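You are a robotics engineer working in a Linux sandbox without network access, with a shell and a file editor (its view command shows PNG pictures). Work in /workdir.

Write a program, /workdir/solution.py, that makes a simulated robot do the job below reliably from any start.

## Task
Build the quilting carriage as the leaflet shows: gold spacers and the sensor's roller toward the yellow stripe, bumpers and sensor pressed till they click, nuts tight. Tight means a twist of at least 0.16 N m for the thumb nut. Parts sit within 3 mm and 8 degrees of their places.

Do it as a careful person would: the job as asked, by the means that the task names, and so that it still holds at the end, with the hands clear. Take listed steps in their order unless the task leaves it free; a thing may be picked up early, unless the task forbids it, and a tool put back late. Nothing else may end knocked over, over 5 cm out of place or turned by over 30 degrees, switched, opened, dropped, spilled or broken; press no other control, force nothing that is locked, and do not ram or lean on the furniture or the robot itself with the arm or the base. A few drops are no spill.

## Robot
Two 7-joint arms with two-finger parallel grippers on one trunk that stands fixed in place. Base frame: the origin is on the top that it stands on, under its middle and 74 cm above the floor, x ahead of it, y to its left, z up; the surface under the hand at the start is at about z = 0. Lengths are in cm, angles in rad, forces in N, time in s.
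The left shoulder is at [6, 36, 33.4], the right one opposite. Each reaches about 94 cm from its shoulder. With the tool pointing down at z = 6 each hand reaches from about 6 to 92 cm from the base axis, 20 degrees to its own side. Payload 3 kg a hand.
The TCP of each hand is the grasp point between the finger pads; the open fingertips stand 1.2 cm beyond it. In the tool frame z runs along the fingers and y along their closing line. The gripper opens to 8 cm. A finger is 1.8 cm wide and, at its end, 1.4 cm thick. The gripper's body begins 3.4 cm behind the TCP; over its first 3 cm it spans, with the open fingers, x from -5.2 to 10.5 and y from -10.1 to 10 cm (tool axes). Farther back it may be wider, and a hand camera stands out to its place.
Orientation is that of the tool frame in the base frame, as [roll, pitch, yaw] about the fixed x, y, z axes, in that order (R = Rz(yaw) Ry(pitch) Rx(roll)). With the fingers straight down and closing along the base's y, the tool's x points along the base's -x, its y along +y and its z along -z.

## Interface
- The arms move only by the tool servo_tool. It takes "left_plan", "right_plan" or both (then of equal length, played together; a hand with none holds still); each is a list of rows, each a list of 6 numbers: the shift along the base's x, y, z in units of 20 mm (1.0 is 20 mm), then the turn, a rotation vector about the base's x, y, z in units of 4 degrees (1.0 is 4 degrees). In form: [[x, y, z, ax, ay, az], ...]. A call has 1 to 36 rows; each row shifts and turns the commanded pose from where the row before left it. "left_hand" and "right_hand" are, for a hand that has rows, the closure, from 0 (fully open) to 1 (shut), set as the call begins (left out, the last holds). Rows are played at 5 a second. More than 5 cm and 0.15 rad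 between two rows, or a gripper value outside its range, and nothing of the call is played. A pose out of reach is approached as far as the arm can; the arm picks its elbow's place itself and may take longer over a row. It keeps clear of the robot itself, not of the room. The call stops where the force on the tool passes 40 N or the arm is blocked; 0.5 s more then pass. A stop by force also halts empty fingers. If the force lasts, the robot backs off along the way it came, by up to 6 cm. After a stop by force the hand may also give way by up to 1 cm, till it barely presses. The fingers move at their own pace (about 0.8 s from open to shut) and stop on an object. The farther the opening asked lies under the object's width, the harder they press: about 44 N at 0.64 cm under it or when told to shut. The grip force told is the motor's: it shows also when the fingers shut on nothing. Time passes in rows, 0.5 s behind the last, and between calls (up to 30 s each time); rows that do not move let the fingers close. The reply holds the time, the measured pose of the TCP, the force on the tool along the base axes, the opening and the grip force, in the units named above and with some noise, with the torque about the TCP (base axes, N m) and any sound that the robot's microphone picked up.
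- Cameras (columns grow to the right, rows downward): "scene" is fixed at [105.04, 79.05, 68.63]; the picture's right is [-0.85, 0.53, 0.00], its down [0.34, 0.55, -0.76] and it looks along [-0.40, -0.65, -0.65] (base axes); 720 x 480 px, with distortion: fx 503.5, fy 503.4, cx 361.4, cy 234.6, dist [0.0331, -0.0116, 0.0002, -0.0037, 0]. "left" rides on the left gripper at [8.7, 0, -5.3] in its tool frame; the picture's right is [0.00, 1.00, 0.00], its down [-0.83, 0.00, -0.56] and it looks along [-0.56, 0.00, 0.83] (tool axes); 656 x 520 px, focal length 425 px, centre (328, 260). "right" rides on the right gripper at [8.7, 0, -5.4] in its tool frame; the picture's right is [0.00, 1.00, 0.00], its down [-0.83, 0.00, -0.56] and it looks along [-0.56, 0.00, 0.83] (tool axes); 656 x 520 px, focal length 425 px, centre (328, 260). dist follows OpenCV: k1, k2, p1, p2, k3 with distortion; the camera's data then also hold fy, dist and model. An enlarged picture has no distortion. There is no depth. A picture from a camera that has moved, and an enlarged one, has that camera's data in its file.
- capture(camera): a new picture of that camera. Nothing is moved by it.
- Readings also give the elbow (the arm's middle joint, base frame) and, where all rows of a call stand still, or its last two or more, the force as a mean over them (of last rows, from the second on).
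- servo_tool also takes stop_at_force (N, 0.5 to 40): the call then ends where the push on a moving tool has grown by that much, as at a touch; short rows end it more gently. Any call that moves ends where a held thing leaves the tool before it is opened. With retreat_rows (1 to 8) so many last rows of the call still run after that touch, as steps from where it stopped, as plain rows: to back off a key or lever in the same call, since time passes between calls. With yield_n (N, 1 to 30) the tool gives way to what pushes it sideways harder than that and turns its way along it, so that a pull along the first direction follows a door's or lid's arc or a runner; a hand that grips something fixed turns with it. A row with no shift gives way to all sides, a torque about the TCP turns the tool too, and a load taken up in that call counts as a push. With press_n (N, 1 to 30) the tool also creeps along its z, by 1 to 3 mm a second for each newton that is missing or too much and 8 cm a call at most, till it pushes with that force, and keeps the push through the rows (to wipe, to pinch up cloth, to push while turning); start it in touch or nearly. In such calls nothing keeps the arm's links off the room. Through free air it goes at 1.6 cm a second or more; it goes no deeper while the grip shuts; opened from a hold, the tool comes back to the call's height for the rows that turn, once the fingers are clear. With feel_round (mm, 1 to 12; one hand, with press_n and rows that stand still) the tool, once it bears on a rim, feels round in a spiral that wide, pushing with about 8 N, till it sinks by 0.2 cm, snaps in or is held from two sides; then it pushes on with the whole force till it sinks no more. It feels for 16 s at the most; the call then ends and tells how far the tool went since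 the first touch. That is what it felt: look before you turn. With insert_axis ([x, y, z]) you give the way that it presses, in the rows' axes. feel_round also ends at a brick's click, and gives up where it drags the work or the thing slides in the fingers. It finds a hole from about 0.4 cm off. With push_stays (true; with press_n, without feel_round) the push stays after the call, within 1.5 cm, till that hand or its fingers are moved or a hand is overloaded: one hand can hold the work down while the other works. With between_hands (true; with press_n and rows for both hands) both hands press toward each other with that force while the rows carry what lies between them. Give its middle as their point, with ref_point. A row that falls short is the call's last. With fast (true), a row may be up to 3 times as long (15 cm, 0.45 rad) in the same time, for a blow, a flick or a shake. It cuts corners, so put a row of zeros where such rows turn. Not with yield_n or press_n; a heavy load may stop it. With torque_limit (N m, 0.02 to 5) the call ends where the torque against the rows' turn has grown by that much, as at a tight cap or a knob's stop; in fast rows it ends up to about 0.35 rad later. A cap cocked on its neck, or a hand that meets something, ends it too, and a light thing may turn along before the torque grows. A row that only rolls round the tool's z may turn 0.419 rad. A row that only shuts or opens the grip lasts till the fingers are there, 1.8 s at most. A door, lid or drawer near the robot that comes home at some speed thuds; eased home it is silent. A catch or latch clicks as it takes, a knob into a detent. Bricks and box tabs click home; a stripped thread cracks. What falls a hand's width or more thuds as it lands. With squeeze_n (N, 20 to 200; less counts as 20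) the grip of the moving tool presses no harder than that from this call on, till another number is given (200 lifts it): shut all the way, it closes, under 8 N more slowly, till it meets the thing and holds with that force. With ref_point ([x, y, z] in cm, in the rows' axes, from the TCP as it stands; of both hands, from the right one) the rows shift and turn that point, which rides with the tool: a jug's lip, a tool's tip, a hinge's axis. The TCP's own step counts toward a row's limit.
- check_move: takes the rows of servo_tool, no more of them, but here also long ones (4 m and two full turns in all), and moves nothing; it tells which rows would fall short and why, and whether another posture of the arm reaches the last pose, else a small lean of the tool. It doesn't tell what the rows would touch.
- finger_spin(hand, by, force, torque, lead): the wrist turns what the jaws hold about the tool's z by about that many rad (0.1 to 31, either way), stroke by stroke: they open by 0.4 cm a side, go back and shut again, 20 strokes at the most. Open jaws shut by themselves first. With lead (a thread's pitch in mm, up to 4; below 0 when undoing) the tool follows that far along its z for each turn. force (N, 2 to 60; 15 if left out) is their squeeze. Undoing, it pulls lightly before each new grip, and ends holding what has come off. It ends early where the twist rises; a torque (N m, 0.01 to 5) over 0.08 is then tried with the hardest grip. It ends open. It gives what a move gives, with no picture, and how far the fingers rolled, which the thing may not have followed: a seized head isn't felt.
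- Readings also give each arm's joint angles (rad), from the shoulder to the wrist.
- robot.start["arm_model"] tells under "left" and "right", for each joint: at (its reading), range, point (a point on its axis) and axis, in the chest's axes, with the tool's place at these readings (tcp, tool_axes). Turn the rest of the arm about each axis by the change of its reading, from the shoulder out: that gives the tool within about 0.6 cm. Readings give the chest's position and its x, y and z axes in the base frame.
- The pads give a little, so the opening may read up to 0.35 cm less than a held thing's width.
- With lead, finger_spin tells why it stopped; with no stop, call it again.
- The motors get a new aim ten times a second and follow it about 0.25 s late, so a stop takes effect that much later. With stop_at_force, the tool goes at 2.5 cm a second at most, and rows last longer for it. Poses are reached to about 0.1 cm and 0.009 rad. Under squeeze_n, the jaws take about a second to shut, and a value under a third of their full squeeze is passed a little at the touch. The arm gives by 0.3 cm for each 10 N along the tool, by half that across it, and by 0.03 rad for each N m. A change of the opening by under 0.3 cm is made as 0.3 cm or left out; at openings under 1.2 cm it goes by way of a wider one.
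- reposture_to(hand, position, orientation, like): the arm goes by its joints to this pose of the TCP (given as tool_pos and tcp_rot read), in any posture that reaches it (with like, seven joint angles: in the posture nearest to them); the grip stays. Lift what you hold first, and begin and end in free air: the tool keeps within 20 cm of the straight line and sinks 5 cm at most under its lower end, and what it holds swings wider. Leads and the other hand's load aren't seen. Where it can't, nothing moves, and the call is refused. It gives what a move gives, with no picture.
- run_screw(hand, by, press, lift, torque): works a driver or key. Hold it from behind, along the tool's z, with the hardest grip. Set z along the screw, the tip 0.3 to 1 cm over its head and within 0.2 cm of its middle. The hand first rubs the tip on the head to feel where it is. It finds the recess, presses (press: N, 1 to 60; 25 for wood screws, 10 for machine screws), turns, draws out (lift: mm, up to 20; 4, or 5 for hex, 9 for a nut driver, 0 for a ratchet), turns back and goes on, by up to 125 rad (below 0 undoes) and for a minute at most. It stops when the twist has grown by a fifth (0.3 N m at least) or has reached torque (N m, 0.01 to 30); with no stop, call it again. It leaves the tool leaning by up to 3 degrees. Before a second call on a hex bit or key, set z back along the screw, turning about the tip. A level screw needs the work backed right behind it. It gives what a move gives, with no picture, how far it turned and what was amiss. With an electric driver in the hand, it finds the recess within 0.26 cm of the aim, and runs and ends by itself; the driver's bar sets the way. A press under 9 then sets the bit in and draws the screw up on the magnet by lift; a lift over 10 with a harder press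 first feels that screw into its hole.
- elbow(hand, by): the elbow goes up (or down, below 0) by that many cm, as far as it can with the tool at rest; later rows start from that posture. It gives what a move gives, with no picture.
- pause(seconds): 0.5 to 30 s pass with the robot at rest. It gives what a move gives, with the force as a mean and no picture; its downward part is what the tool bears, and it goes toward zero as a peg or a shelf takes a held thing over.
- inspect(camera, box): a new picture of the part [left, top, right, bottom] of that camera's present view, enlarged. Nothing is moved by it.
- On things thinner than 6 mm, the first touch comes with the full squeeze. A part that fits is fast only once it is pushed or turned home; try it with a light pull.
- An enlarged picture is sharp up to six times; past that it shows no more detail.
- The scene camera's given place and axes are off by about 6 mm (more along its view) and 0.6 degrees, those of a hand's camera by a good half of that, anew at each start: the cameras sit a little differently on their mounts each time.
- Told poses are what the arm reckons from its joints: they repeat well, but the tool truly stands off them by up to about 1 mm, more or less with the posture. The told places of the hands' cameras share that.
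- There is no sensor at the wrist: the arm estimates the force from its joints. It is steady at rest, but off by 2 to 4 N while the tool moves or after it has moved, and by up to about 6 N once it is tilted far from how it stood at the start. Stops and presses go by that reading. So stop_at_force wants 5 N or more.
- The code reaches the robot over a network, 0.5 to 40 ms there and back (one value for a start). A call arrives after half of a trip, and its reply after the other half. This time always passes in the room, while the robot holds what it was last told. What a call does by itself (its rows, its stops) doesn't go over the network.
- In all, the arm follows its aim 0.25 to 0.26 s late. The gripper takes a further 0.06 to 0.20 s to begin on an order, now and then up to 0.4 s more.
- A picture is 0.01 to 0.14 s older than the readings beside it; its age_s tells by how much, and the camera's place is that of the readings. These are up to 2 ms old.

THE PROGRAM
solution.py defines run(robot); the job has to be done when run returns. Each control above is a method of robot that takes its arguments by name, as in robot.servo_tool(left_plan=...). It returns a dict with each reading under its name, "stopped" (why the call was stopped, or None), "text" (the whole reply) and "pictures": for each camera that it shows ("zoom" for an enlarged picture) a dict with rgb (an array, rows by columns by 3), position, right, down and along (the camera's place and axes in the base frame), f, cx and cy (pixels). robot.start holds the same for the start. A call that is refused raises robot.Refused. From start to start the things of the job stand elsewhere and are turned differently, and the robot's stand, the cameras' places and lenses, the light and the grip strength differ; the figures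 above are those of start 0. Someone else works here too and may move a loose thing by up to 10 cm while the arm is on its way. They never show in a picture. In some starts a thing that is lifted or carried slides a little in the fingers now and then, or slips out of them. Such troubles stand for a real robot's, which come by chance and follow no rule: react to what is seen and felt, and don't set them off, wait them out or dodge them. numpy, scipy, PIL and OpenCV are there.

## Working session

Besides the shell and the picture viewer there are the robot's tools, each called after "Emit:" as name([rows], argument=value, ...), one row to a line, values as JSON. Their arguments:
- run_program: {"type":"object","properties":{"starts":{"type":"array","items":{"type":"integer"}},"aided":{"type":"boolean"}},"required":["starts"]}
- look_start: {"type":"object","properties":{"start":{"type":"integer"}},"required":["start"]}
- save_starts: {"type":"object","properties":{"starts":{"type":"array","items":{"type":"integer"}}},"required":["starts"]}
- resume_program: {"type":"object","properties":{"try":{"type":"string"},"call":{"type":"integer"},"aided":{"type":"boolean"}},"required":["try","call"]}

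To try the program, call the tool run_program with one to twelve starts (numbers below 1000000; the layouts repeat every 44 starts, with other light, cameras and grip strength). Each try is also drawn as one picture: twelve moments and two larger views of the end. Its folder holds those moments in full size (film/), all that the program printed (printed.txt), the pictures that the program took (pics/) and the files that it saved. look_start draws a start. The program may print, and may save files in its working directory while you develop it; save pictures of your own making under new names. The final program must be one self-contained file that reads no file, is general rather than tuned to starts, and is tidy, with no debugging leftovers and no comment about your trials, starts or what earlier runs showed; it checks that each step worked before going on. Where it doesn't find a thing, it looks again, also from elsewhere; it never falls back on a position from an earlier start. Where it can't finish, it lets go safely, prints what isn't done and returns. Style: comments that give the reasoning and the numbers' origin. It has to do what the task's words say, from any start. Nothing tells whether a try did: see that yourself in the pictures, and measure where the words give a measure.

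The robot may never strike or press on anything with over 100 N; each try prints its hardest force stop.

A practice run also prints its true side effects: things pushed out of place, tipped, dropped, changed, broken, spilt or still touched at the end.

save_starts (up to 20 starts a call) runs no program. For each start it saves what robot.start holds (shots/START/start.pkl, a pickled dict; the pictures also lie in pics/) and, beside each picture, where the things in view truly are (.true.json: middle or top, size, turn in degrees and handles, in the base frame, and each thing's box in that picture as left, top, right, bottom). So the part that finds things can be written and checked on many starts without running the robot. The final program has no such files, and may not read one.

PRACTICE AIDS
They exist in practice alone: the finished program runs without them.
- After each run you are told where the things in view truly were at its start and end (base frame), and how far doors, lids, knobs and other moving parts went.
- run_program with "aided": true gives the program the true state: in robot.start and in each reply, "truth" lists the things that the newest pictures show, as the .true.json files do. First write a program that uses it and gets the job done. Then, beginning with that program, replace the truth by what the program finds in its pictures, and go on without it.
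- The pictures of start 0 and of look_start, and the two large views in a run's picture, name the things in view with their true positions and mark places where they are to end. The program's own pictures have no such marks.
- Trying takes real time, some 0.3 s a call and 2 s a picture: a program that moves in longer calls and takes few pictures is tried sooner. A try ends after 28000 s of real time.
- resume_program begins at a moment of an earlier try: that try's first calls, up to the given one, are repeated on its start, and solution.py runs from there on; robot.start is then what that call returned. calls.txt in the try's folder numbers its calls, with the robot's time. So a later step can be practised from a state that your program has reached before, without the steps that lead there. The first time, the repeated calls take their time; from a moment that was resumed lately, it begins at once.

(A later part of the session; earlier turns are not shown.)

```bash
cd /workdir && cat src/b_shapes.py src/c_view.py
```

```text
# ---------------------------------------------------------------- shapes of the things

class Shape:
    """The edges of a thing in its own frame, with the convex solids that can hide them."""

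    def __init__(self, spacing=0.1):
        self.spacing = spacing
        self.edges = np.zeros((0, 7))    # point, tangent, weight
        self.barrels = []                # round sides, whose outline depends on the eye
        self.solids = []                 # (normals, offsets)
        self.corners = []                # of each solid
        self.hull = np.zeros((0, 3))     # all of those together

    def line(self, a, b, weight=1.0, spacing=None):
        self.edges = np.vstack([self.edges, self._segment(a, b, weight, spacing or self.spacing)])
        return self

    @staticmethod
    def _segment(a, b, weight, spacing):
        a, b = np.array(a, float), np.array(b, float)
        n = max(2, int(np.linalg.norm(b - a) / spacing))
        points = a + (np.arange(n)[:, None] + 0.5) / n * (b - a)
        return np.hstack([points, np.tile(unit(b - a), (n, 1)), np.full((n, 1), weight)])

    def circle(self, r, z, weight=1.0, at=(0, 0)):
        t = np.linspace(0, 2 * np.pi, max(20, int(2 * np.pi * r / self.spacing)), endpoint=False)
        c, s = np.cos(t), np.sin(t)
        ring = np.stack([at[0] + r * c, at[1] + r * s, z + 0 * t, -s, c, 0 * t, weight + 0 * t], 1)
        self.edges = np.vstack([self.edges, ring])
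        return self

    def polygon(self, corners, z, weight=1.0, spacing=None):
        for a, b in zip(corners, np.roll(corners, -1, 0)):
            self.line([*a, z], [*b, z], weight, spacing)
        return self

    def prism(self, corners, z0, z1):
        """A solid over an anticlockwise polygon."""
        corners = np.array(corners, float)
        side = unit(np.roll(corners, -1, 0) - corners)
        normals = np.vstack([np.stack([side[:, 1], -side[:, 0], 0 * side[:, 0]], 1), UP, -UP])
        self.solids.append((normals, np.r_[(normals[:-2, :2] * corners).sum(1), z1, -z0]))
        self.corners.append(np.vstack([np.c_[corners, np.full(len(corners), z)] for z in (z0, z1)]))
        self.hull = np.vstack(self.corners)
        return self

    def cylinder(self, r, z0, z1, weight=1.0, at=(0, 0)):
        if weight:
            self.barrels.append((np.array(at, float), r, z0, z1, weight))
        return self.prism(regular(r, 24) + at, z0, z1)

    def hides(self, points, eye):
        """Which points lie behind a solid. Solids are shrunk by 0.1 mm, lest they hide their own edges."""
        hidden = np.zeros(len(points), bool)
        for normals, offsets in self.solids:
            room = offsets - 0.01 - points @ normals.T
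            rate = (eye - points) @ normals.T
            t = room / np.where(np.abs(rate) < 1e-9, 1e-9, rate)
            enter = np.where(rate < -1e-9, t, 0).max(1)
            leave = np.where(rate >= -1e-9, t, 1).min(1)
            hidden |= leave > np.maximum(enter, 0)
        return hidden

    def outline(self, eye, every=1):
        """The edge samples seen from an eye given in the thing's frame."""
        parts = [self.edges]
        for at, r, z0, z1, weight in self.barrels:
            to_eye = eye[:2] - at
            if np.linalg.norm(to_eye) > 1.5 * r:
                for sign in (-1, 1):
                    t = np.arctan2(to_eye[1], to_eye[0]) + sign * np.arccos(r / np.linalg.norm(to_eye))
                    xy = at + r * np.array([np.cos(t), np.sin(t)])
                    parts.append(self._segment([*xy, z0], [*xy, z1], weight, self.spacing))
        edges = np.vstack(parts)[::every]
        return edges[~self.hides(edges[:, :3], eye)]

    def lowest(self, R):
        """How far the thing reaches below its origin when it is turned by R."""
        return -(self.hull @ R[2]).min()


def regular(r, n):
    t = np.arange(n) * 2 * np.pi / n
    return r * np.stack([np.cos(t), np.sin(t)], 1)


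def rectangle(x0, x1, y0, y1):
    return np.array([[x0, y0], [x1, y0], [x1, y1], [x0, y1]], float)


# All sizes were measured in enlarged pictures. The plate's frame lies on the table under its
# middle, with x toward the yellow stripe.
PLATE_HALF = (8.5, 13.0)
PLATE_TOP = 1.0
STUD_TOP = 5.1
PITCH = 0.125       # the studs are M8
NUT_START = 0.17    # a nut slips this far over a stud's chamfer before the thread takes
STUDS = np.array([[5.5, 7.5], [5.5, -7.5], [-5.5, 7.5], [-5.5, -7.5]])    # the stripe's pair first
BUMPER_HOLES = np.array([[0.0, -11.6], [0.0, 11.6]])
SENSOR_HOLES = np.array([[0.0, -1.2], [0.0, 1.2]])
STRIPE = (7.38, 8.22, -11.8, 11.8)

# The holder board carries the washers on pegs and has spare holes that take a bumper's stem.
HOLDER_HALF, HOLDER_TOP = (11.5, 10.0), 1.2
HOLDER_HOLES = np.array([[2.8, 5.7], [8.4, 5.7]])
PEGS, PEG_TOP = np.array([[-8.4, -6.9], [-2.8, -6.9], [2.8, -6.9], [8.4, -6.9]]), 2.0
TRAY_HALF, TRAY_TOP = (11.5, 10.5), 0.8


def holes_shape(r, places=((0, 0),)):
    shape = Shape(0.05)
    for at in places:
        shape.circle(r, 0, at=at)
    return shape


def board_shape(half, top, holes=()):
    shape = Shape(0.1).polygon(rectangle(-half[0], half[0], -half[1], half[1]), top, spacing=0.6)
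    for at in holes:
        shape.circle(0.475, top, at=at)
    return shape


def plate_shape(covers=()):
    """The plate's marks and edges; `covers` are (x, y, radius, top) of the parts on it."""
    shape = Shape()
    for x, y, r, top in covers:
        shape.prism(regular(r + 0.1, 10) + (x, y), 0, top)
    for at in STUDS:
        shape.circle(0.3, STUD_TOP, at=at)
    for at in BUMPER_HOLES:
        shape.circle(0.44, PLATE_TOP, at=at)
    for at in SENSOR_HOLES:
        shape.circle(0.34, PLATE_TOP, at=at)
    hx, hy = PLATE_HALF
    for sign in (-1, 1):
        shape.line([sign * hx, 1.5 - hy, PLATE_TOP], [sign * hx, hy - 1.5, PLATE_TOP], 0.5, spacing=0.7)
        shape.line([1.5 - hx, sign * hy, PLATE_TOP], [hx - 1.5, sign * hy, PLATE_TOP], 0.5, spacing=0.5)
    return shape.polygon(rectangle(*STRIPE), PLATE_TOP, spacing=0.5)


def ring_shape(radius, face, half, side_weight):
    """A chamfered ring with a 9 mm bore. Bright steel mirrors the table, so its sides count for little."""
    shape = Shape().cylinder(radius, 0.05 - half, half - 0.05, side_weight).cylinder(face, -half, half, 0)
    for sign in (-1, 1):
        shape.circle(face, sign * half).circle(0.45, sign * half, 1.5).circle(radius, sign * (half - 0.05), side_weight / 2)
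    return shape


def wheel_shape():
    shape = Shape(0.15).cylinder(2.33, -0.8, 0.8, 0)
    for sign in (-1, 1):
        shape.circle(2.33, sign * 0.8).circle(0.85, sign * 0.8).circle(0.45, sign * 0.8, 2)
        shape.circle(2.4, sign * 0.73, 0.5).cylinder(2.4, *sorted([sign * 0.4, sign * 0.73]))
    return shape


def stud_shape():
    """A stud's bright tip, from its top."""
    return Shape(0.05).cylinder(0.4, -0.85, -0.1).circle(0.3, 0, 2).circle(0.4, -0.1)


def stack_shape():
    """The tip hardly shows against a white wheel, whose top lies 1.3 cm under it; so that wheel's rim goes with it."""
    return stud_shape().circle(2.33, -1.3, 0.3).circle(2.4, -1.37, 0.15).cylinder(2.4, -1.7, -1.37, 0.5).cylinder(2.33, -1.7, -1.3, 0)


def hexagon_shape():
    shape = Shape().prism(regular(1.1, 6), -0.6, 0.6).prism(regular(1.155, 6), -0.55, 0.55)
    for sign in (-1, 1):
        shape.polygon(regular(1.1, 6), sign * 0.6).polygon(regular(0.45, 6), sign * 0.6)
        shape.polygon(regular(1.155, 6), sign * 0.55, 0.4)
    for corner in regular(1.155, 6):
        shape.line([*corner, -0.55], [*corner, 0.55], 0.6)
    return shape


def nut_shape():
    """A ribbed knob on a brass boss."""
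    shape = Shape().cylinder(1.27, -0.55, 0.55, 0).cylinder(1.34, -0.46, 0.46).cylinder(0.8, -1.05, -0.55)
    shape.circle(1.27, 0.55).circle(0.43, 0.55, 1.5).circle(1.34, 0.46, 0.3).circle(1.34, -0.48, 0.6)
    return shape.circle(0.8, -0.56).circle(0.8, -1.03).circle(0.43, -1.05)


def bumper_shape():
    """A chamfered head on a tapered stem."""
    shape = Shape().cylinder(1.0, -0.9, 0.7).cylinder(0.8, 0.7, 0.9, 0).cylinder(0.4, -1.37, -0.9, 1.5)
    shape.cylinder(0.27, -1.6, -1.37, 0)
    return shape.circle(1.0, -0.9).circle(1.0, 0.7, 0.7).circle(0.8, 0.9, 0.7).circle(0.27, -1.6)


def sensor_shape():
    """A box on two pegs, with the roller on an arm along x. The box's edges are rounded by about 1 mm."""
    box = rectangle(-1.47, 1.47, -2.17, 2.17)
    shape = Shape(0.15).prism(box, -0.83, 0.82).polygon(box, 0.82).polygon(box, -0.83)
    for corner in box:
        shape.line([*corner, -0.83], [*corner, 0.82], 0.6)
    for at in SENSOR_HOLES:
        shape.cylinder(0.3, -1.55, -0.85, at=at)
    roller = (2.6, 0)
    shape.prism(rectangle(1.5, 3.1, -0.55, 0.55), -0.1, 0.95).cylinder(1.1, 0.95, 1.65, at=roller)
    return shape.circle(1.09, 0.96, at=roller).circle(1.09, 1.65, at=roller).circle(0.3, 1.85, 2, at=roller)


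class Kind:
    """A kind of part. Its frame lies in the middle of what the fingers take, with z up once it is fitted."""

    def __init__(self, name, count, shape, width, colour, tilts, period=0, two_sided=False, shoulder=None):
        self.name, self.count, self.shape, self.colour = name, count, shape, colour
        self.width = width              # between the fingers
        self.tilts = tilts              # the attitudes that it is looked for in
        self.period = period            # the turn about its axis after which it looks the same; 0 if it is round
        self.two_sided = two_sided      # either face may be up
        self.below = shape.lowest(np.eye(3))
        self.shoulder = shoulder or self.below    # the face that it is seated on lies this far under the origin
        self.above = shape.hull[:, 2].max()
        self.radius = np.linalg.norm(shape.hull[:, :2], axis=1).max()

    def attitudes(self):
        """(tilt, rotation) for every way that the part may lie, in steps of 10 or 15 degrees."""
        for tilt in self.tilts:
            level = tilt % 180 == 0
            # Leaning, a hexagon can be rolled any way, and the sensor can lie on either of its ends.
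            rolls = (0,) if level else (0, 15, 30, 45) if self.period == 60 else (0, 90, 270) if self.period and tilt == 90 else (0,)
            for azimuth, roll in itertools.product(range(0, max(self.period, 1), 10) if level else range(0, 360, 15), rolls):
                yield tilt, turn_z(azimuth) @ spin([0, np.radians(tilt), 0]) @ turn_z(roll)


STUD, STACK = stud_shape(), stack_shape()
HOLDER = board_shape(HOLDER_HALF, HOLDER_TOP, HOLDER_HOLES)
TRAY = board_shape(TRAY_HALF, TRAY_TOP)
SENSOR = Kind("sensor", 1, sensor_shape(), 4.4, "azure", (0, 15, -15, 27, -27, 50, -50, -90, 90, -165), 360, shoulder=0.85)
BUMPER = Kind("bumper", 2, bumper_shape(), 2.0, "crimson", (0, 20, 44, 62, 76, 90, 105, 120, 180), shoulder=0.9)
GOLD = Kind("gold spacer", 2, hexagon_shape(), 2.0, "gold", (0, 20, 35, 50, 90), 60, two_sided=True)
ROUND = Kind("round spacer", 2, ring_shape(1.0, 0.95, 0.6, 0.5), 2.0, "steel", (0, 20, 35, 50, 90), two_sided=True)
WHEEL = Kind("wheel", 4, wheel_shape(), 4.8, "white", (0, 12, 22, 35, 90), two_sided=True)
WASHER = Kind("washer", 4, ring_shape(1.1, 1.05, 0.15, 0.3), 2.2, "steel", (0, 15, 30), two_sided=True)
NUT = Kind("thumb nut", 4, nut_shape(), 2.7, "purple", (0, 22, 42, 57, 72, 90, 110, 155, 180))
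KINDS = (SENSOR, BUMPER, GOLD, ROUND, WHEEL, WASHER, NUT)


# ---------------------------------------------------------------- pictures and outline fitting

class View:
    """A picture with its camera's pose (axes: right, down, along) and, for a hand camera, the tool's."""

    def __init__(self, picture, correction=Pose(), tool=None, gap=8.0, mat=None):
        self.rgb = np.ascontiguousarray(picture["rgb"], np.uint8)
        axes = np.stack([picture["right"], picture["down"], picture["along"]], 1)
        self.told = Pose(picture["position"], Rotation.from_matrix(axes).as_matrix())
        self.camera = self.told @ correction
        self.f = picture["f"]
        self.centre = np.array([picture["cx"], picture["cy"]])
        if picture.get("dist") is not None:
            lens = np.array([[self.f, 0, self.centre[0]], [0, picture["fy"], self.centre[1]], [0, 0, 1]])
            self.rgb = cv2.undistort(self.rgb, lens, np.array(picture["dist"], float))
        self.tool = tool
        self.fingers = Shape()
        if tool is not None:
            for y0, y1 in ((gap / 2 - 0.05, gap / 2 + 3), (-gap / 2 - 3, -gap / 2 + 0.05)):
                self.fingers.prism(rectangle(-1.2, 1.2, y0, y1), -4, 1.35)
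        self.smooth = cv2.GaussianBlur(self.rgb.astype(np.float32), (0, 0), 1.0)
        self.masked = np.zeros(self.rgb.shape[:2], np.uint8)    # known things, to be left out of charts
        self.ground = None                                      # where it shows bare ground, once that is asked
        self.mat = mat_colour(self.rgb) if mat is None else mat

    def project(self, points):
        c = self.camera.local(points)
        return self.centre + self.f * c[..., :2] / np.maximum(c[..., 2:], 1e-3)

    def on_level(self, pixel, z):
        """Where the ray through a pixel meets the level z."""
        ray = self.camera.R @ np.r_[(np.asarray(pixel) - self.centre) / self.f, 1]
        return self.camera.p + ray * (z - self.camera.p[2]) / ray[2]

    def scale(self, point):
        """Pixels to the cm at a point."""
        return self.f / max(self.camera.local(point)[2], 1e-3)

    def shows(self, points, border=3):
        uv = self.project(points)
        seen = ((uv > border) & (uv < np.array(self.rgb.shape[1::-1]) - 1 - border)).all(1)
        if self.tool is not None:
            seen &= ~self.fingers.hides(self.tool.local(points), self.tool.local(self.camera.p))
        return seen

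    def silhouette(self, solids):
        """A mask of convex solids, each given by its corners."""
        mask = np.zeros(self.rgb.shape[:2], np.uint8)
        for corners in solids:
            if self.camera.local(corners)[:, 2].min() > 1:
                cv2.fillConvexPoly(mask, cv2.convexHull(self.project(corners).round().astype(np.int32)), 1)
        return mask

    def sample(self, image, uv):
        uv = uv.astype(np.float32)
        return cv2.remap(image, uv[..., 0], uv[..., 1], cv2.INTER_LINEAR, borderMode=cv2.BORDER_REPLICATE)


def match_edges(view, shape, pose, reach):
    """Looks for an edge across each visible sample of the outline, up to `reach` cm to either side.

    Gives the samples (own frame), their normals in the picture, the pixels found, the samples'
    weights and how clear each edge is (0 to 1).
    """
    edges = shape.outline(pose.local(view.camera.p))
    edges = edges[view.shows(pose(edges[:, :3]))]
    if not len(edges):
        return np.zeros((0, 3)), np.zeros((0, 2)), np.zeros((0, 2)), np.zeros(0), np.zeros(0)
    uv = view.project(pose(edges[:, :3]))
    along = unit(view.project(pose(edges[:, :3] + 0.01 * edges[:, 3:6])) - uv)
    normal = along[:, ::-1] * [1, -1]
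    span = max(2.0, reach * view.scale(pose.p))
    steps = np.arange(-np.ceil(span) - 2, np.ceil(span) + 2.5)
    across = uv[:, None] + steps[None, :, None] * normal[:, None]
    profile = sum(view.sample(view.smooth, across + k * along[:, None]) for k in (-1.5, 0, 1.5)) / 3
    slope = np.linalg.norm(profile[:, 2:] - profile[:, :-2], axis=2) / 2
    slope /= profile.mean((1, 2))[:, None] + 20    # relative to the brightness, so that shade does not weaken an edge
    inner, steps = slope[:, 1:-1], steps[2:-2]
    peak = (inner >= slope[:, :-2]) & (inner > slope[:, 2:])
    best = (peak * np.sqrt(inner) * np.exp(-(steps / span) ** 2)).argmax(1)
    rows = np.arange(len(uv))
    a, b, c = (slope[rows, best + k] for k in range(3))
    offset = steps[best] + np.clip((a - c) / (2 * np.minimum(a - 2 * b + c, -1e-9)), -0.5, 0.5)
    # Grain and wood fibres give slopes of up to 0.015 a pixel, the parts' edges 0.04 and more.
    clear = peak[rows, best] * np.clip((b - 0.012) / 0.03, 0, 1)
    return edges[:, :3], normal, uv + offset[:, None] * normal, edges[:, 6], clear


def edge_support(views, shape, pose):
    """The share of the visible outline that lies on an edge of the pictures."""
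    hit = total = 0.0
    for view in views:
        points, normal, found, weight, clear = match_edges(view, shape, pose, 0.04)
        miss = ((found - view.project(pose(points))) * normal).sum(1) / max(1.0, 0.035 * view.scale(pose.p))
        hit += (weight * clear * np.exp(-0.5 * miss ** 2)).sum()
        total += weight.sum()
    return hit / max(total, 10.0)


def fit_pose(views, shape, pose, play, floor=None, reaches=(0.2, 0.15, 0.1, 0.07, 0.05, 0.04, 0.03), frame=np.eye(3)):
    """Draws a pose onto the pictures' edges.

    `play` is how far the start may be off: three shifts (cm) and three turns (degrees) in the axes
    of `frame`. With `floor`, the thing's lowest point is taken to rest at that level.
    """
    sigma = np.r_[play[:3], np.radians(play[3:])]
    prior = np.kron(np.eye(2), frame.T) / sigma[:, None]
    start = pose
    for reach in reaches:
        drift = np.r_[pose.p - start.p, Rotation.from_matrix(pose.R @ start.R.T).as_rotvec()]
        rows, misses = [prior], [-prior @ drift]
        for view in views:
            points, normal, found, weight, clear = match_edges(view, shape, pose, reach)
            world = pose(points)
            c = view.camera.local(world)
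            slope = np.c_[normal, -(normal * c[:, :2]).sum(1) / c[:, 2]] * view.f / c[:, 2:] @ view.camera.R.T
            miss = ((found - view.project(world)) * normal).sum(1)
            scale = view.scale(pose.p)
            trust = np.sqrt(weight * clear / (1 + (miss / max(0.8, 0.4 * reach * scale)) ** 2) ** 2)
            trust /= max(1.0, 0.04 * scale)    # one sample is good to about a pixel or 0.4 mm
            rows.append(np.c_[slope, np.cross(world - pose.p, slope)] * trust[:, None])
            misses.append(miss * trust)
        if floor is not None:
            rows.append(np.array([[0, 0, 1, 0, 0, 0]]) / 0.02)
            misses.append([(floor + shape.lowest(pose.R) - pose.p[2]) / 0.02])
        step = np.linalg.lstsq(np.vstack(rows), np.concatenate(misses), rcond=None)[0]
        pose = Pose(pose.p + step[:3], spin(step[3:]) @ pose.R)
    return pose


class Chart:
    """A level of the world as a picture from straight above: rows run along x, columns along y."""

    def __init__(self, low, high, per_cm):
        self.low, self.per_cm = np.array(low[:2], float), per_cm
        axes = [np.arange(low[k], high[k], 1 / per_cm) for k in (0, 1)]
        self.xy = np.stack(np.meshgrid(*axes, indexing="ij"), -1)

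    def points(self, z):
        return np.dstack([self.xy, np.full(self.xy.shape[:2], z)])

    def draw(self, view, z):
        """The view's colours at level z, and where it shows that level."""
        points = self.points(z)
        blur = 0.4 * view.scale(points.mean((0, 1))) / self.per_cm
        image = view.rgb.astype(np.float32)
        if 0.6 < blur < 8:
            image = cv2.GaussianBlur(image, (0, 0), blur)
        uv = view.project(points)
        seen = view.shows(points.reshape(-1, 3)).reshape(points.shape[:2])
        return view.sample(image, uv), seen & (view.sample(view.masked, uv) == 0)

    def cell(self, point):
        return np.round((np.asarray(point)[..., :2] - self.low) * self.per_cm).astype(int)

    def point(self, cell, z=0.0):
        return np.r_[self.low + np.asarray(cell) / self.per_cm, z]
```

```bash
cd /workdir && cat src/d_colour.py src/g_survey.py; cat src/x_nut.py src/x_full.py ed.py lg.sh t7.py
```

```text
# ---------------------------------------------------------------- colours

class Colours:
    """Tells the materials apart by log(R/G), log(B/G) and log(G), each taken relative to the green mat.

    The mat is in every wide picture, so this cancels the camera's cast and exposure. Measured values:
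    mat (0, 0, 0), plate (0.36, 0.19, -0.5), wood (0.46, -0.07, 0.3), paper and steel (0.35, 0.15, any).
    """

    def __init__(self, rgb, mat):
        r, g, b = np.moveaxis(np.log(rgb.astype(np.float32) + 4), -1, 0)
        red, blue, light = r - g - mat[0], b - g - mat[1], g - mat[2]
        self.mat = (red < 0.17) & (blue < 0.17)
        self.wood = (red > 0.3) & (red < 0.68) & (blue > -0.24) & (blue < 0.05) & (light > -0.7)
        self.grey = (red > 0.17) & (red < 0.55) & (blue > 0.05) & (blue < 0.32)
        self.yellow = (red > 0.25) & (red < 0.95) & (blue < -0.27)
        self.dark = self.grey & (light < 0.05)
        self.black = self.grey & (light < -0.25)
        self.pale = self.grey & (light > -0.1)
        self.ground = self.mat | self.wood
        self.white = self.grey & (light > 0.1)
        self.steel = self.grey & ~self.black
        self.gold = self.yellow
        self.crimson = (red > 1.2) & (blue > -0.3) & (blue < 0.42)
        self.purple = (red > 0.58) & (red < 1.45) & (blue > 0.27) & (blue > 0.33 * red)
        self.azure = (blue > 0.42) & (red < 0.35)


def mat_colour(rgb):
    """The mat's log colour in a picture: the median of its greenest pixels."""
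    r, g, b = np.log(rgb[::3, ::3].reshape(-1, 3).astype(np.float32) + 4).T
    green = (r - g < -0.14) & (b - g < -0.04) & (g > 3.8)
    if green.sum() < 200:
        return np.array([-0.27, -0.17, 4.75])    # the usual value
    return np.median(np.stack([r - g, b - g, g], 1)[green], 0)


def material_maps(views, chart, z, names):
    """For each material, the share of the views that show it at each place. Near and steep views count most."""
    maps, total = dict.fromkeys(names, 0.0), 1e-9
    for view in views:
        rgb, seen = chart.draw(view, z)
        colours = Colours(rgb, view.mat)
        ray = view.camera.p - chart.points(z)
        weight = seen * (30 * ray[..., 2] / (ray ** 2).sum(2)) ** 4
        for name in names:
            maps[name] = maps[name] + getattr(colours, name) * weight
        total = total + weight
    return {name: (maps[name] / total).astype(np.float32) for name in names}


def find_pattern(chart, maps, patches, yaws, allowed=True):
    """The best place and yaw for a pattern of (rectangle, material, weight) patches, with its score."""
    half = int(max(np.linalg.norm(rectangle(*box), axis=1).max() for box, _, _ in patches) * chart.per_cm) + 1
    grid = np.stack(np.meshgrid(*[np.arange(-half, half + 1) / chart.per_cm] * 2, indexing="ij"), -1)
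    best = (-np.inf, None)
    for yaw in yaws:
        x, y = np.moveaxis(grid @ turn_z(yaw)[:2, :2], -1, 0)
        kernels = {}
        for (x0, x1, y0, y1), name, weight in patches:
            inside = np.clip(np.minimum.reduce([x - x0, x1 - x, y - y0, y1 - y]) * chart.per_cm + 0.5, 0, 1)
            kernels[name] = kernels.get(name, 0) + weight * inside / inside.sum()
        score = sum(cv2.filter2D(maps[name], -1, kernel, borderType=cv2.BORDER_CONSTANT)
                    for name, kernel in kernels.items())
        score = np.where(allowed, score, -np.inf)
        cell = np.unravel_index(score.argmax(), score.shape)
        if score[cell] > best[0]:
            best = (score[cell], Pose(chart.point(cell), turn_z(yaw)))
    return best


def surround(hx, hy, width, name, weight):
    """Patches for a band round a rectangle."""
    bands = [(-hx - width, -hx, -hy, hy), (hx, hx + width, -hy, hy),
             (-hx, hx, -hy - width, -hy), (-hx, hx, hy, hy + width)]
    return [(band, name, weight / 4) for band in bands]


def spot_plate(views):
    """The plate's rough pose: a dark rectangle with a yellow stripe and mat round it. None if not seen."""
    chart = Chart((10, -45), (90, 60), 2)
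    maps = material_maps(views, chart, PLATE_TOP, ("dark", "yellow", "mat"))
    hx, hy = PLATE_HALF
    patches = [((-hx, STRIPE[0], -hy, hy), "dark", 1), (STRIPE, "yellow", 0.7)]
    patches += surround(hx, hy, 2, "dark", -0.5) + surround(hx, hy, 2, "mat", 0.5)
    rough = find_pattern(chart, maps, patches, np.arange(0, 360, 6))[1]
    score, pose = find_pattern(chart, maps, patches, rough.yaw + np.arange(-5, 5.1))
    return pose if score > 0.8 else None


# ---------------------------------------------------------------- finding things in wide pictures

def table_chart(world, per_cm):
    """A chart of the working area, which reaches about 27 cm ahead of the plate and 58 cm to its sides."""
    corners = world.plate.pose(np.c_[rectangle(-32, 28, -60, 58), np.zeros(4)])
    return Chart(corners.min(0), corners.max(0), per_cm)


def find_board(views, world, shape, half, top, side):
    """The wooden board on one side (+1 or -1) of the plate."""
    chart = table_chart(world, 2)
    maps = material_maps(views, chart, top, ("wood", "mat"))
    patches = [((-half[0], half[0], -half[1], half[1]), "wood", 1)]
    patches += surround(*half, 1.5, "wood", -0.7) + surround(*half, 1.5, "mat", 0.3)
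    allowed = side * world.plate.pose.local(chart.points(0))[..., 1] > PLATE_HALF[1]
    score, pose = find_pattern(chart, maps, patches, world.plate.pose.yaw + np.arange(-44, 45, 2), allowed)
    if score < 0.6:
        raise Trouble("a parts board is not to be seen")
    pose = fit_pose(views, shape, pose, (1, 1, 0.01, 0.01, 0.01, 3), reaches=(0.6, 0.5, 0.4, 0.3, 0.2, 0.15, 0.1))
    return Slab(pose, half, top)


def find_leaflet(views, world):
    """The leaflet's lower edge: paper behind it, and mat before it and at both ends."""
    chart = table_chart(world, 2)
    maps = material_maps(views, chart, 0, ("pale", "ground"))
    h = LEAFLET_HALF
    patches = [((-1.2, 0, -h, h), "pale", 1), ((-1.2, 0, -h, h), "ground", -1), ((0, 1.2, -h, h), "ground", 1),
               ((-1.2, 0, h, h + 3), "ground", 0.15), ((-1.2, 0, -h - 3, -h), "ground", 0.15)]
    behind = world.plate.pose.local(chart.points(0))
    allowed = (behind[..., 0] < -PLATE_HALF[0]) & (np.abs(behind[..., 1]) < 20)
    score, pose = find_pattern(chart, maps, patches, world.plate.pose.yaw + np.arange(-30, 30.1), allowed)
    log("leaflet", round(score, 2), pose.p, round(pose.yaw, 1))
    return pose if score > 1.0 else world.leaflet


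def disc(per_cm, outer, inner=-1.0):
    """An averaging kernel over a disc or a ring."""
    n = int(outer * per_cm) + 1
    r = np.hypot(*np.mgrid[-n:n + 1, -n:n + 1]) / per_cm
    kernel = ((r <= outer) & (r > inner)).astype(np.float32)
    return kernel / kernel.sum()


def find_spots(views, world):
    """For each colour, the places where a patch of it has a part's size: (score, point), the best first."""
    chart = table_chart(world, 5)
    radii = {"azure": 1.6, "crimson": 0.95, "gold": 1.0, "steel": 0.95, "white": 2.3, "purple": 1.2}
    levels, scores = (0.7, 1.4, 2.1), {colour: [] for colour in radii}

    def mean(image, *ring):
        return cv2.filter2D(image, -1, disc(chart.per_cm, *ring), borderType=cv2.BORDER_CONSTANT)

    known = world.stripe() + world.leaflet_sheet() + [part.pose(part.kind.shape.hull * 1.15) for part in world.fitted]
    known += [world.on_plate(at, 0) + box_points((-0.6, 0.6), (-0.6, 0.6), (3.7, STUD_TOP + 0.1), 2) for at in STUDS]
    for view in views:
        view.masked = view.silhouette(known)
    on_plate = world.plate.outside(chart.xy) < 0.1
    free = world.leaflet_room(chart.points(0)) > 0.3
    for z in levels:
        maps = material_maps(views, chart, z, (*radii, "ground"))
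        for colour, r in radii.items():
            own = maps[colour] * free
            ground = mean(np.maximum(maps["ground"], on_plate), r + 1.6, r + 0.6)
            score = mean(own, r) - 1.5 * mean(own, r + 1.2, r + 0.5)
            scores[colour].append(score * np.clip(ground / 0.5, 0, 1) * free)
    spots = {}
    for colour, r in radii.items():
        stack = np.array(scores[colour])
        best = stack.max(0)
        peaks = (best >= cv2.dilate(best, (disc(chart.per_cm, 1.5 * r) > 0).astype(np.uint8))) & (best > 0.1)
        found = sorted(((best[i, j], chart.point((i, j), levels[stack[:, i, j].argmax()])) for i, j in np.argwhere(peaks)),
                       key=lambda spot: -spot[0])
        spots[colour] = [spot for k, spot in enumerate(found) if all(flat_distance(spot[1], p) > r for _, p in found[:k])]
    return spots


def find_parts(views, world):
    """The loose parts: of each kind as many as are not yet fitted, and a few doubtful ones to fall back on."""
    spots, parts = find_spots(views, world), []
    for kind in KINDS:
        own = spots[kind.colour]
        if kind.colour == "steel":
            # Steel on a peg is a washer. Elsewhere it may be either kind, unless it is the rim of a wheel.
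            wheels = [point for score, point in spots["white"] if score > 0.6]
            pegged = [min(flat_distance(point, peg) for peg in world.pegs()) < 1.2 for _, point in own]
            own = [(score * (1 if on_peg == (kind is WASHER) else 0.5), point) for (score, point), on_peg in zip(own, pegged)
                   if (kind is WASHER or not on_peg) and all(flat_distance(point, wheel) > 2.6 for wheel in wheels)]
            own.sort(key=lambda spot: -spot[0])
        wanted = kind.count - sum(part.kind is kind for part in world.fitted)
        for rank, (score, point) in enumerate(own[:wanted + 2] if wanted else []):
            parts.append(Part(kind, Pose(point), score, doubtful=rank >= wanted))
    return parts


def bare_mat(views, chart):
    """How far each place of a chart is from the mat's end, or from where it was not seen. Parts are bridged over."""
    mat = (cv2.blur(material_maps(views, chart, 0, ("mat",))["mat"], (3, 3)) > 0.5).astype(np.uint8)
    mat = cv2.morphologyEx(np.pad(mat, 10), cv2.MORPH_CLOSE, (disc(chart.per_cm, 3.5) > 0).astype(np.uint8))
    return cv2.distanceTransform(mat, cv2.DIST_L2, 3)[10:-10, 10:-10] / chart.per_cm


def cloth_map(views, chart):
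    """Where the quilt lies: yellow that is far wider than a spacer or the stripe."""
    yellow = (material_maps(views, chart, 0, ("yellow",))["yellow"] > 0.5).astype(np.uint8)
    kernel = (disc(chart.per_cm, 2.5) > 0).astype(np.uint8)
    return cv2.dilate(cv2.erode(yellow, kernel), kernel, iterations=2)


def run(robot):
    job = Job(robot)
    spin0, count = Arm.spin, [0]
    inject = int(abs(robot.start["left_tool_pos"][0]) * 100) % 2
    def spin1(self, by, torque):
        count[0] += 1
        if inject and count[0] == 3:
            raise Trouble("INJECTED")
        try:
            return spin0(self, by, torque)
        except KeyError:
            import re
            return float(re.search(r"fingers rolled: (-?[\d.]+)", self.reply["text"])[1]), "torque asked for" in self.reply["text"]
    Arm.spin = spin1
    job.find_plate()
    for arm in job.arms[::-1]:
        job.calibrate(arm)
    job.survey()
    order = leaflet_order()
    for slot in [order[i] for i in (1, 2, 4, 8, 12, 16)]:
        if not job.insist(lambda: job.fit(slot), 4):
            break
    job.check_plate()
    log("DONE", round(time.time() - T0))


def run(robot):
    job = Job(robot)
    sight0, count = Job.sight, [0]
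    def sight1(self, mark, pose):
        p = sight0(self, mark, pose)
        if self.grip.part.kind is NUT:
            count[0] += 1
            if count[0] == 2:
                log("OFFSET injected")
                p = p + 0.3 * heading(p[0] * 1e4)
        return p
    Job.sight = sight1
    todo = job.build()
    print("not done: " + "; ".join(map(str, todo)) if todo else "the carriage is built")
    if not todo:
        slot = leaflet_order()[-1]
        job.check_plate()
        arm = job.arms[0]
        seat = slot.pose(job.world).p + DEPTHS[NUT] * UP
        stance = Stance(seat, arm.middle_yaw(seat))
        if job.go(arm, stance.shifted(5 * UP), 4.1):
            arm.approach(stance, (2, 1))
            arm.feel(stance)
            arm.set_fingers(0)
            out = []
            for step in [0] + [0.5] * 12 + [2] * 4 + [0.5] * 3:
                arm.stance = Stance(arm.stance.p, arm.stance.yaw + step)
                arm.play([arm.stance.pose] * 4)
                out.append((round(bearing(arm.pose.R[:, 1]) - 90, 1), round(arm.reply["left_moment"][2], 2)))
            log("LOOSEN", [(float(a), float(b)) for a, b in out])
            arm.lift_off(3.6)
            job.check_plate()
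def sub(f,a,b,n=1):
    s=open('/workdir/src/'+f).read(); assert s.count(a)>=1,(f,a); open('/workdir/src/'+f,'w').write(s.replace(a,b) if n==0 else s.replace(a,b,n))
def between(f,a,b,new):
    s=open('/workdir/src/'+f).read(); i=s.index(a); j=s.index(b,i+1) if b else len(s); open('/workdir/src/'+f,'w').write(s[:i]+new+s[j:])
#!/bin/bash
grep -v "^   [lr] \|^    \[v\|^plate\|^leaflet\|^survey\|^look\|^sight\|^grip" runs/$1/log.txt | cut -c1-${2:-200}
from t6 import *
import tools; tools.log=lambda *a:None
class FakeRobot:
    class Refused(Exception): pass
    def __init__(s,st): s.start=pickle.load(open(f'shots/{st}/start.pkl','rb'))
for st in sys.argv[1:]:
    w,items=loadclose(st); d=pickle.load(open(f'runs/012_start{st}/tour.pkl','rb')); T=[V(v) for v in d['views']]
    w.chart=table_chart(w,2); w.bare=bare_mat(T,w.chart); w.cloth=cloth_map(T,w.chart)
    P=find_parts(T,w)
    arms=[Arm(FakeRobot(st),s) for s in ('left','right')]
    w.parts=[Part(k,locate([a],k,p,w)[1],located=True) for k,p,a,b in items]
    for part in w.parts:
        if part.level and part.kind in (NUT,WASHER,SENSOR) and 0: continue
        slot=[s for s in leaflet_order() if s.kind is part.kind][0]; t=time.time()
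        g,l=next(plans(w,part,slot,arms),(None,None))
        print(st,part.kind.name[:6],part.pose.p.round(1),round(part.pose.tilt),'->',g and (g.arm.side,round(g.stance.yaw),g.stance.lean,round(float(g.opening),1),round(float(g.room),2),round(float(g.held.p[2]),2)),l and (l.stance.p.round(1),round(l.stance.yaw),l.stance.lean,round(g.tilt(l.stance.lean)),l.hole is not None),f'{time.time()-t:.1f}s')
```

```bash
cd /workdir && ./lg.sh 024_start60 220 | head -120; df -h /workdir | tail -1
```

```text
calib [ -0.29  -0.06   0.61   0.01  -0.     0.    41.84  -1.84  -0.01 -40.6    0.     0.  ] 1.72 6
ELBOW left 0.7379104403544474 [-0.072, 0.265, 0.874, 2.311, -0.314, 0.684, -2.831]
calib [ -0.28   0.14  -0.46   0.    -0.    -0.    41.86  -1.88  -0.04 -40.54   0.     0.  ] 1.38 6
ELBOW right 0.5454206476065906 [0.38, -0.541, 0.321, 2.85, 0.321, 1.515, 0.113]
===== sensor at (0, 0) on the plate 85.4 132
plan left [61.58 26.46  2.72] -45 0.0 5.6 0.25  None 154
TROUBLE the sensor did not click
===== sensor at (0, 0) on the plate 143.4 211
plan left [80.83 26.12  2.18] -30 0.0 5.6 2.16  (array([76.32, 40.45,  2.19]), -30, -24.0, 2, None) 216
plan left [77.26 39.79  2.25] -31 15.0 5.6 2.17  (array([80.1 , 26.58,  2.16]), -30, -9.0, 1, None) 245
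plan left [81.56 25.68  2.18] -30 0.0 5.6 1.89  (array([76.32, 40.45,  2.19]), -30, -24.0, 1, None) 272
plan left [77.37 39.88  2.25] -30 15.0 5.6 2.12  (array([80.1 , 26.58,  2.16]), -30, -9.0, 1, None) 306
plan left [81.5  25.75  2.18] -29 0.0 5.6 1.91  (array([76.32, 40.45,  2.2 ]), -30, -24.0, 2, None) 333
plan left [77.27 39.84  2.24] -30 15.0 5.6 2.16  (array([80.1 , 26.58,  2.16]), -30, -9.0, 1, None) 364
TROUBLE a sensor would not lie level
===== sensor at (0, 0) on the plate 285.6 389
plan left [81.51 25.77  2.18] -29 0.0 5.6 1.91  (array([76.32, 40.45,  2.2 ]), -30, -24.0, 2, None) 394
ELBOW left 0.4363778810347654 [-0.346, 0.81, 0.297, 1.798, 0.213, 0.236, -0.902]
plan left [77.31 39.89  2.25] -30 15.0 5.6 2.14  (array([80.1 , 26.58,  2.16]), -30, -9.0, 1, None) 430
plan left [81.49 25.76  2.18] -30 0.0 5.6 1.92  (array([76.32, 40.45,  2.18]), -30, -24.0, 1, None) 456
plan left [77.29 39.85  2.25] -30 15.0 5.6 2.15  (array([80.1 , 26.58,  2.16]), -30, -9.0, 1, None) 484
plan left [81.46 25.71  2.17] -30 0.0 5.6 1.92  (array([76.32, 40.45,  2.19]), -30, -24.0, 1, None) 510
plan left [77.26 39.83  2.25] -30 15.0 5.6 2.16  (array([80.1 , 26.58,  2.16]), -30, -9.0, 1, None) 541
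TROUBLE a sensor would not lie level
===== sensor at (0, 0) on the plate 432.0 569
plan left [81.32 25.76  2.18] -30 0.0 5.6 1.98  (array([76.32, 40.45,  2.19]), -30, -24.0, 1, None) 574
TROUBLE a part slipped out of the fingers
gap [  6.81 -37.04   1.  ] 44 105
gap [ 21.61 -50.43   1.  ] 44 61
===== sensor at (0, 0) on the plate 486.2 652
plan left [69.79 41.11  2.34] 90 42.0 5.6 0.91  (array([80.5 , 27.16,  1.83]), -90, -34.0, 15, None) 669
ELBOW left 0.5868306283373741 [-0.276, 1.093, 0.419, 1.244, 0.279, 0.901, -1.81]
plan left [80.45 27.92  2.27] -90 -15.0 5.6 1.39  (array([80.5 , 33.83,  2.14]), -90, 11.0, 1, None) 728
plan left [80.51 35.2   2.25] -90 -15.0 5.6 2.34  (array([80.5 , 25.83,  2.15]), -90, 11.0, 2, None) 760
plan left [80.48 27.24  2.27] -90 -15.0 5.6 1.88  (array([82.5 , 31.83,  2.14]), -90, 11.0, 1, None) 790
plan left [82.47 33.26  2.26] -90 -15.0 5.6 1.72  (array([80.5 , 25.83,  2.13]), -90, 11.0, 0, None) 826
plan left [80.59 27.41  2.24] -90 -15.0 5.6 1.83  (array([82.5 , 31.83,  2.14]), -90, 11.0, 1, None) 857
TROUBLE a sensor would not lie level
===== sensor at (0, 0) on the plate 669.4 880
plan left [82.47 33.4   2.16] -90 0.0 5.6 1.79  (array([80.5 , 26.08,  2.18]), -90, 26.0, 1, None) 883
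plan left [80.42 27.16  2.25] -90 -15.0 5.6 1.9  (array([82.5 , 31.83,  2.15]), -90, 11.0, 2, None) 912
plan left [82.45 33.5   2.21] -90 0.0 5.6 1.81  (array([80.5 , 26.08,  2.18]), -90, 26.0, 2, None) 939
plan left [80.44 27.34  2.26] -90 -15.0 5.6 1.79  (array([82.5 , 31.83,  2.14]), -90, 11.0, 2, None) 970
plan left [82.42 33.14  2.25] -90 -15.0 5.6 1.72  (array([80.5 , 25.83,  2.15]), -90, 11.0, 2, None) 998
plan left [80.44 27.19  2.24] -90 -15.0 5.6 1.9  (array([82.5 , 31.83,  2.15]), -90, 11.0, 2, None) 1027
TROUBLE a sensor would not lie level
===== sensor at (0, 0) on the plate 804.8 1056
plan left [82.41 33.4   2.26] -90 -15.0 5.6 1.73  (array([80.5 , 25.83,  2.15]), -90, 11.0, 2, None) 1059
plan left [80.45 27.15  2.24] -90 -15.0 5.6 1.93  (array([82.5 , 31.83,  2.15]), -90, 11.0, 2, None) 1087
plan left [82.54 33.43  2.15] -91 0.0 5.6 1.76  (array([80.5 , 26.08,  2.17]), -90, 26.0, 2, None) 1118
plan left [80.48 27.    2.24] -90 -15.0 5.6 2.07  (array([82.5 , 31.83,  2.15]), -90, 11.0, 2, None) 1146
TROUBLE a part slipped out of the fingers
gap [56.84 50.3   1.  ] 26 67
gap [ 39.4  -38.07   1.  ] 13 34
gap [75.65  3.11  1.  ] 9 19
===== sensor at (0, 0) on the plate 930.0 1238
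plan left [81.11 25.47  2.23] -106 0.0 5.6 2.05  (array([82.37, 32.11,  2.23]), -120, 26.0, 3, None) 1265
plan left [83.15 33.32  2.16] 57 0.0 5.6 1.52  (array([80.38, 26.13,  2.17]), 60, -24.0, 1, None) 1300
plan left [81.05 27.22  2.17] 60 0.0 5.6 2.08  (array([82.38, 32.13,  2.18]), 60, -24.0, 1, None) 1329
plan left [82.98 33.17  2.16] 61 0.0 5.6 1.58  (array([80.38, 26.13,  2.18]), 60, -24.0, 1, None) 1356
TROUBLE a part slipped out of the fingers
GIVEUP 1378
/dev/vda        252G  4.5G   77G   6% /
```

```bash
cd /workdir && grep -h "^grip" runs/024_start*/log.txt | sed 's/[][]/ /g' | awk '{print}' > /tmp/g.txt; python3 - <<'E'
import numpy as np
R=[]
for l in open('/tmp/g.txt'):
    t=l.split(); R.append([float(x) for x in t[1:6]+t[7:]])
R=np.array(R); np.set_printoptions(suppress=True,precision=2,linewidth=200)
print(len(R)); print('first',np.percentile(R[:,:5],[1,5,25,50,75,95,99],axis=0))
for r in R:
    if abs(r[1])>0.1 or abs(r[3])>0.08 or r[5]>r[0]+0.1: print(r)
E
cat t13.py; ls runs/024_start60 | head -20; ls runs/024_start60/pics | head
```

```text
235
first [[ 0.28 -0.1  -0.09 -0.06  0.1 ]
 [ 0.61 -0.08 -0.07 -0.04  0.1 ]
 [ 0.83 -0.03 -0.04 -0.02  0.3 ]
 [ 0.89  0.    0.   -0.01  0.4 ]
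 [ 0.95  0.02  0.04 -0.    0.7 ]
 [ 0.97  0.09  0.08  0.02  2.16]
 [ 0.99  0.11  0.11  0.03  3.  ]]
[ 0.83 -0.06 -0.01 -0.02  0.7   0.93 -0.08 -0.01 -0.01  0.5 ]
[0.2  0.05 0.04 0.01 1.   0.9  0.   0.05 0.65 2.3 ]
[ 0.7   0.15 -0.    0.03  1.    0.76  0.05 -0.01  0.13  1.7 ]
[ 0.29 -0.    0.01 -0.    1.1   0.83  0.1  -0.02  0.2   1.1 ]
[ 0.25  0.    0.01 -0.    0.3   0.77  0.08  0.04  0.23  2.2 ]
[ 0.38  0.02 -0.02  0.    0.8   0.97  0.1  -0.06  0.32  3.  ]
[ 0.41  0.12 -0.01  0.02  5.4   0.84  0.24 -0.01  0.02  0.5 ]
[ 0.48 -0.1   0.03 -0.02  1.2   0.76 -0.12  0.08 -0.05  0.7 ]
[ 0.55  0.    0.01  0.    2.    0.77  0.16  0.03 -0.22  6.8 ]
[ 0.28 -0.06  0.02 -0.02  1.    0.86 -0.03 -0.01 -0.16  0.5 ]
[ 0.76 -0.08  0.04 -0.02  2.7   0.92  0.07  0.05 -0.14  0.8 ]
[ 0.75 -0.06  0.02 -0.03  2.5   0.92  0.11  0.04 -0.16  0.1 ]
[ 0.73 -0.17  0.03 -0.04  2.6   0.93 -0.1   0.04 -0.12  0.3 ]
[ 0.72 -0.08  0.04 -0.02  2.3   0.92  0.01  0.07 -0.12  0.6 ]
[ 0.72 -0.09  0.04 -0.02  2.1   0.9  -0.    0.05 -0.1   0.9 ]
[ 0.68 -0.1   0.05 -0.02  2.3   0.89 -0.01  0.08 -0.11  0.6 ]
[ 0.81  0.02 -0.02 -0.01  0.2   0.92  0.   -0.03 -0.03  3.8 ]
[ 0.71  0.07 -0.    0.01  1.5   0.83 -0.13  0.01  0.19  1.3 ]
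[ 0.64 -0.04 -0.05 -0.01  0.6   0.75 -0.03 -0.06 -0.04  2.  ]
[ 0.81 -0.1   0.04 -0.01  3.    0.97  0.01  0.05 -0.09  0.4 ]
[ 0.48  0.06 -0.    0.01  0.1   0.91  0.22 -0.08  0.01  0.4 ]
[ 0.68 -0.02 -0.03 -0.03  3.    0.91  0.21 -0.07 -0.2   0.4 ]
[ 0.41  0.09 -0.05  0.01  1.    0.91 -0.33 -0.03  0.48  0.4 ]
[ 0.39  0.13  0.    0.02  4.3   0.83  0.18 -0.03  0.06  0.2 ]
[ 0.33 -0.06  0.01 -0.01  2.7   0.98 -0.05  0.06 -0.25  2.6 ]
from t11 import *
ims=[]
for run in sys.argv[1:]:
    d='/workdir/runs/'+run; L=open(d+'/log.txt').read().split('\n')
    cal=[np.array(re.findall(r'-?\d+\.\d*',l.split(']')[0]),float) for l in L if l.startswith('calib')]
    if len(cal)<2: continue
    cal={'right':cal[0],'left':cal[1]}
    zs=[f for f in sorted(glob.glob(d+'/pics/*.json'),key=lambda f:int(os.path.basename(f).split('_')[0])) if 'zoom' in f]
    slot=''
    for i,l in enumerate(L):
        if l.startswith('====='): slot=l
        if re.match(r'   [lr] \d',l): side='left' if l[3]=='l' else 'right'; gap=float(l.split('gap')[1].split()[0]); tp=np.array(re.search(r'\[(.*?)\]',l)[1].split(),float)
        if l.startswith('sight') and ('washer' in slot or 'nut' in slot):
            n=int(L[i+1].strip()[2:-1]); f=zs[n-1]
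            p=json.load(open(f)); p['rgb']=cv2.imread(f[:-4]+'png')[...,::-1]
            p['position']=np.array(p['position'])-cal[side][8]*UP
            v=View(p,Pose(cal[side][:3]),None,gap,np.array([60,110,80.]))
            pose=Pose([tp[0],tp[1],5.1])
            starts=[pose.shifted([x,y,0]) for x,y in itertools.product((0,-.25,.25,-.5,.5),repeat=2)]
            a=best_fit(v,STUD,starts,(.3,.3,.01,.01,.01,.01)); b=best_fit(v,STACK,starts,(.3,.3,.01,.01,.01,.01))
            dd=flat_distance(a[1].p,b[1].p)
            print(run,n,slot[6:11],l[:32],'| stud',round(a[0],2),'stack',round(b[0],2),(b[1].p-pose.p)[:2].round(2),'diff',round(dd,3),flush=True)
            if dd>0.06 or b[0]<0.6: ims.append(label(overlay(v,[(STACK,b[1])]),f'{run} {n}'))
if ims: sheet(ims[:12],4,size=(492,390))
calls.txt
film
film.png
log.txt
pics
printed.txt
solution.py
v001_look.jpg
v002_look.jpg
v003_look.jpg
v004_sight.jpg
v005_look.jpg
v006_look.jpg
v007_look.jpg
v008_look.jpg
v009_look.jpg
v010_look.jpg
v011_look.jpg
v012_look.jpg
v013_look.jpg
000_left.json
000_left.png
000_right.json
000_right.png
000_scene.json
000_scene.png
006_right.json
006_right.png
009_right.json
009_right.png
```

```bash
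cd /workdir && ./lg.sh 024_start51 220 | grep -n -B3 -A6 TROUBLE | head -60; grep -n -B3 -A3 "forearm" runs/024_start51/log.txt | cut -c1-250; grep -h "^leaflet" runs/024_start51/log.txt
```

```text
34-axis 0.91 0.01
35-===== round spacer at (-5.5, -7.5) on the plate 349.6 486
36-plan left [40.09  9.91  1.46] -180 0.0 3.2 0.16  None 489
37:TROUBLE the left arm fell short: stopped in row 2 (left hand): the arm was blocked (forearm on something outside); the commanded pose is now the measured one
38-===== round spacer at (-5.5, -7.5) on the plate 353.0 490
39-plan left [40.08  9.91  1.46] -180 0.0 3.2 0.15  None 493
40-VERIFY round spacer at (-5.5, -7.5) on the plate 0.83 [-0.19  0.06 -0.  ] 0.2 0
41-axis 0.9 0.04
42-===== wheel at (5.5, 7.5) on the plate 376.3 525
43-plan left [71.87 -3.46  1.46] -180 0.0 6.0 1.11  None 528
--
75-VERIFY washer at (-5.5, -7.5) on the plate 0.84 [-0.11  0.15 -0.  ] 0.2 0
76-axis 0.85 0.03
77-===== thumb nut at (5.5, 7.5) on the plate 655.5 917
78:TROUBLE no thumb nut where one was expected
79-gap [ 33.15 -32.14   1.  ] 56 113
80-gap [ 77.98 -37.92   1.  ] 9 23
81-===== thumb nut at (5.5, 7.5) on the plate 704.7 983
82-plan left [65.52 40.83  2.85] 15 0.0 3.9 0.38  None 997
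83-nut touch [ 0.05 -0.03 -0.16]
84-spin 10.0 0.28 [61.4  21.59  6.47] -198 4.09 10.001 4 None 766.6 1132
289-look round spacer 1.34 [40.09  9.91  0.6 ] 0 1
290-    [v033]
291-plan left [40.09  9.91  1.46] -180 0.0 3.2 0.16  None 489
292:   l 4  [38.19  9.76 12.08] miss [-1.9  -0.15  5.62] gap 3.19 q3 0.7 sag 0 stopped in row 2 (left hand): the arm was blocked (forearm on something out 
293:TROUBLE the left arm fell short: stopped in row 2 (left hand): the arm was blocked (forearm on something outside); the commanded pose is now the measured one
294-===== round spacer at (-5.5, -7.5) on the plate 353.0 490
295-   l 2  [38.17  9.92 12.18] miss [0.04 0.01 0.  ] gap 3.19 q3 0.7 sag 0  
296-look round spacer 1.34 [40.08  9.91  0.6 ] 0 1
leaflet 1.83 [36.06 15.49  0.  ] 3.0
leaflet 1.93 [35.38 16.53  0.  ] 3.1
```

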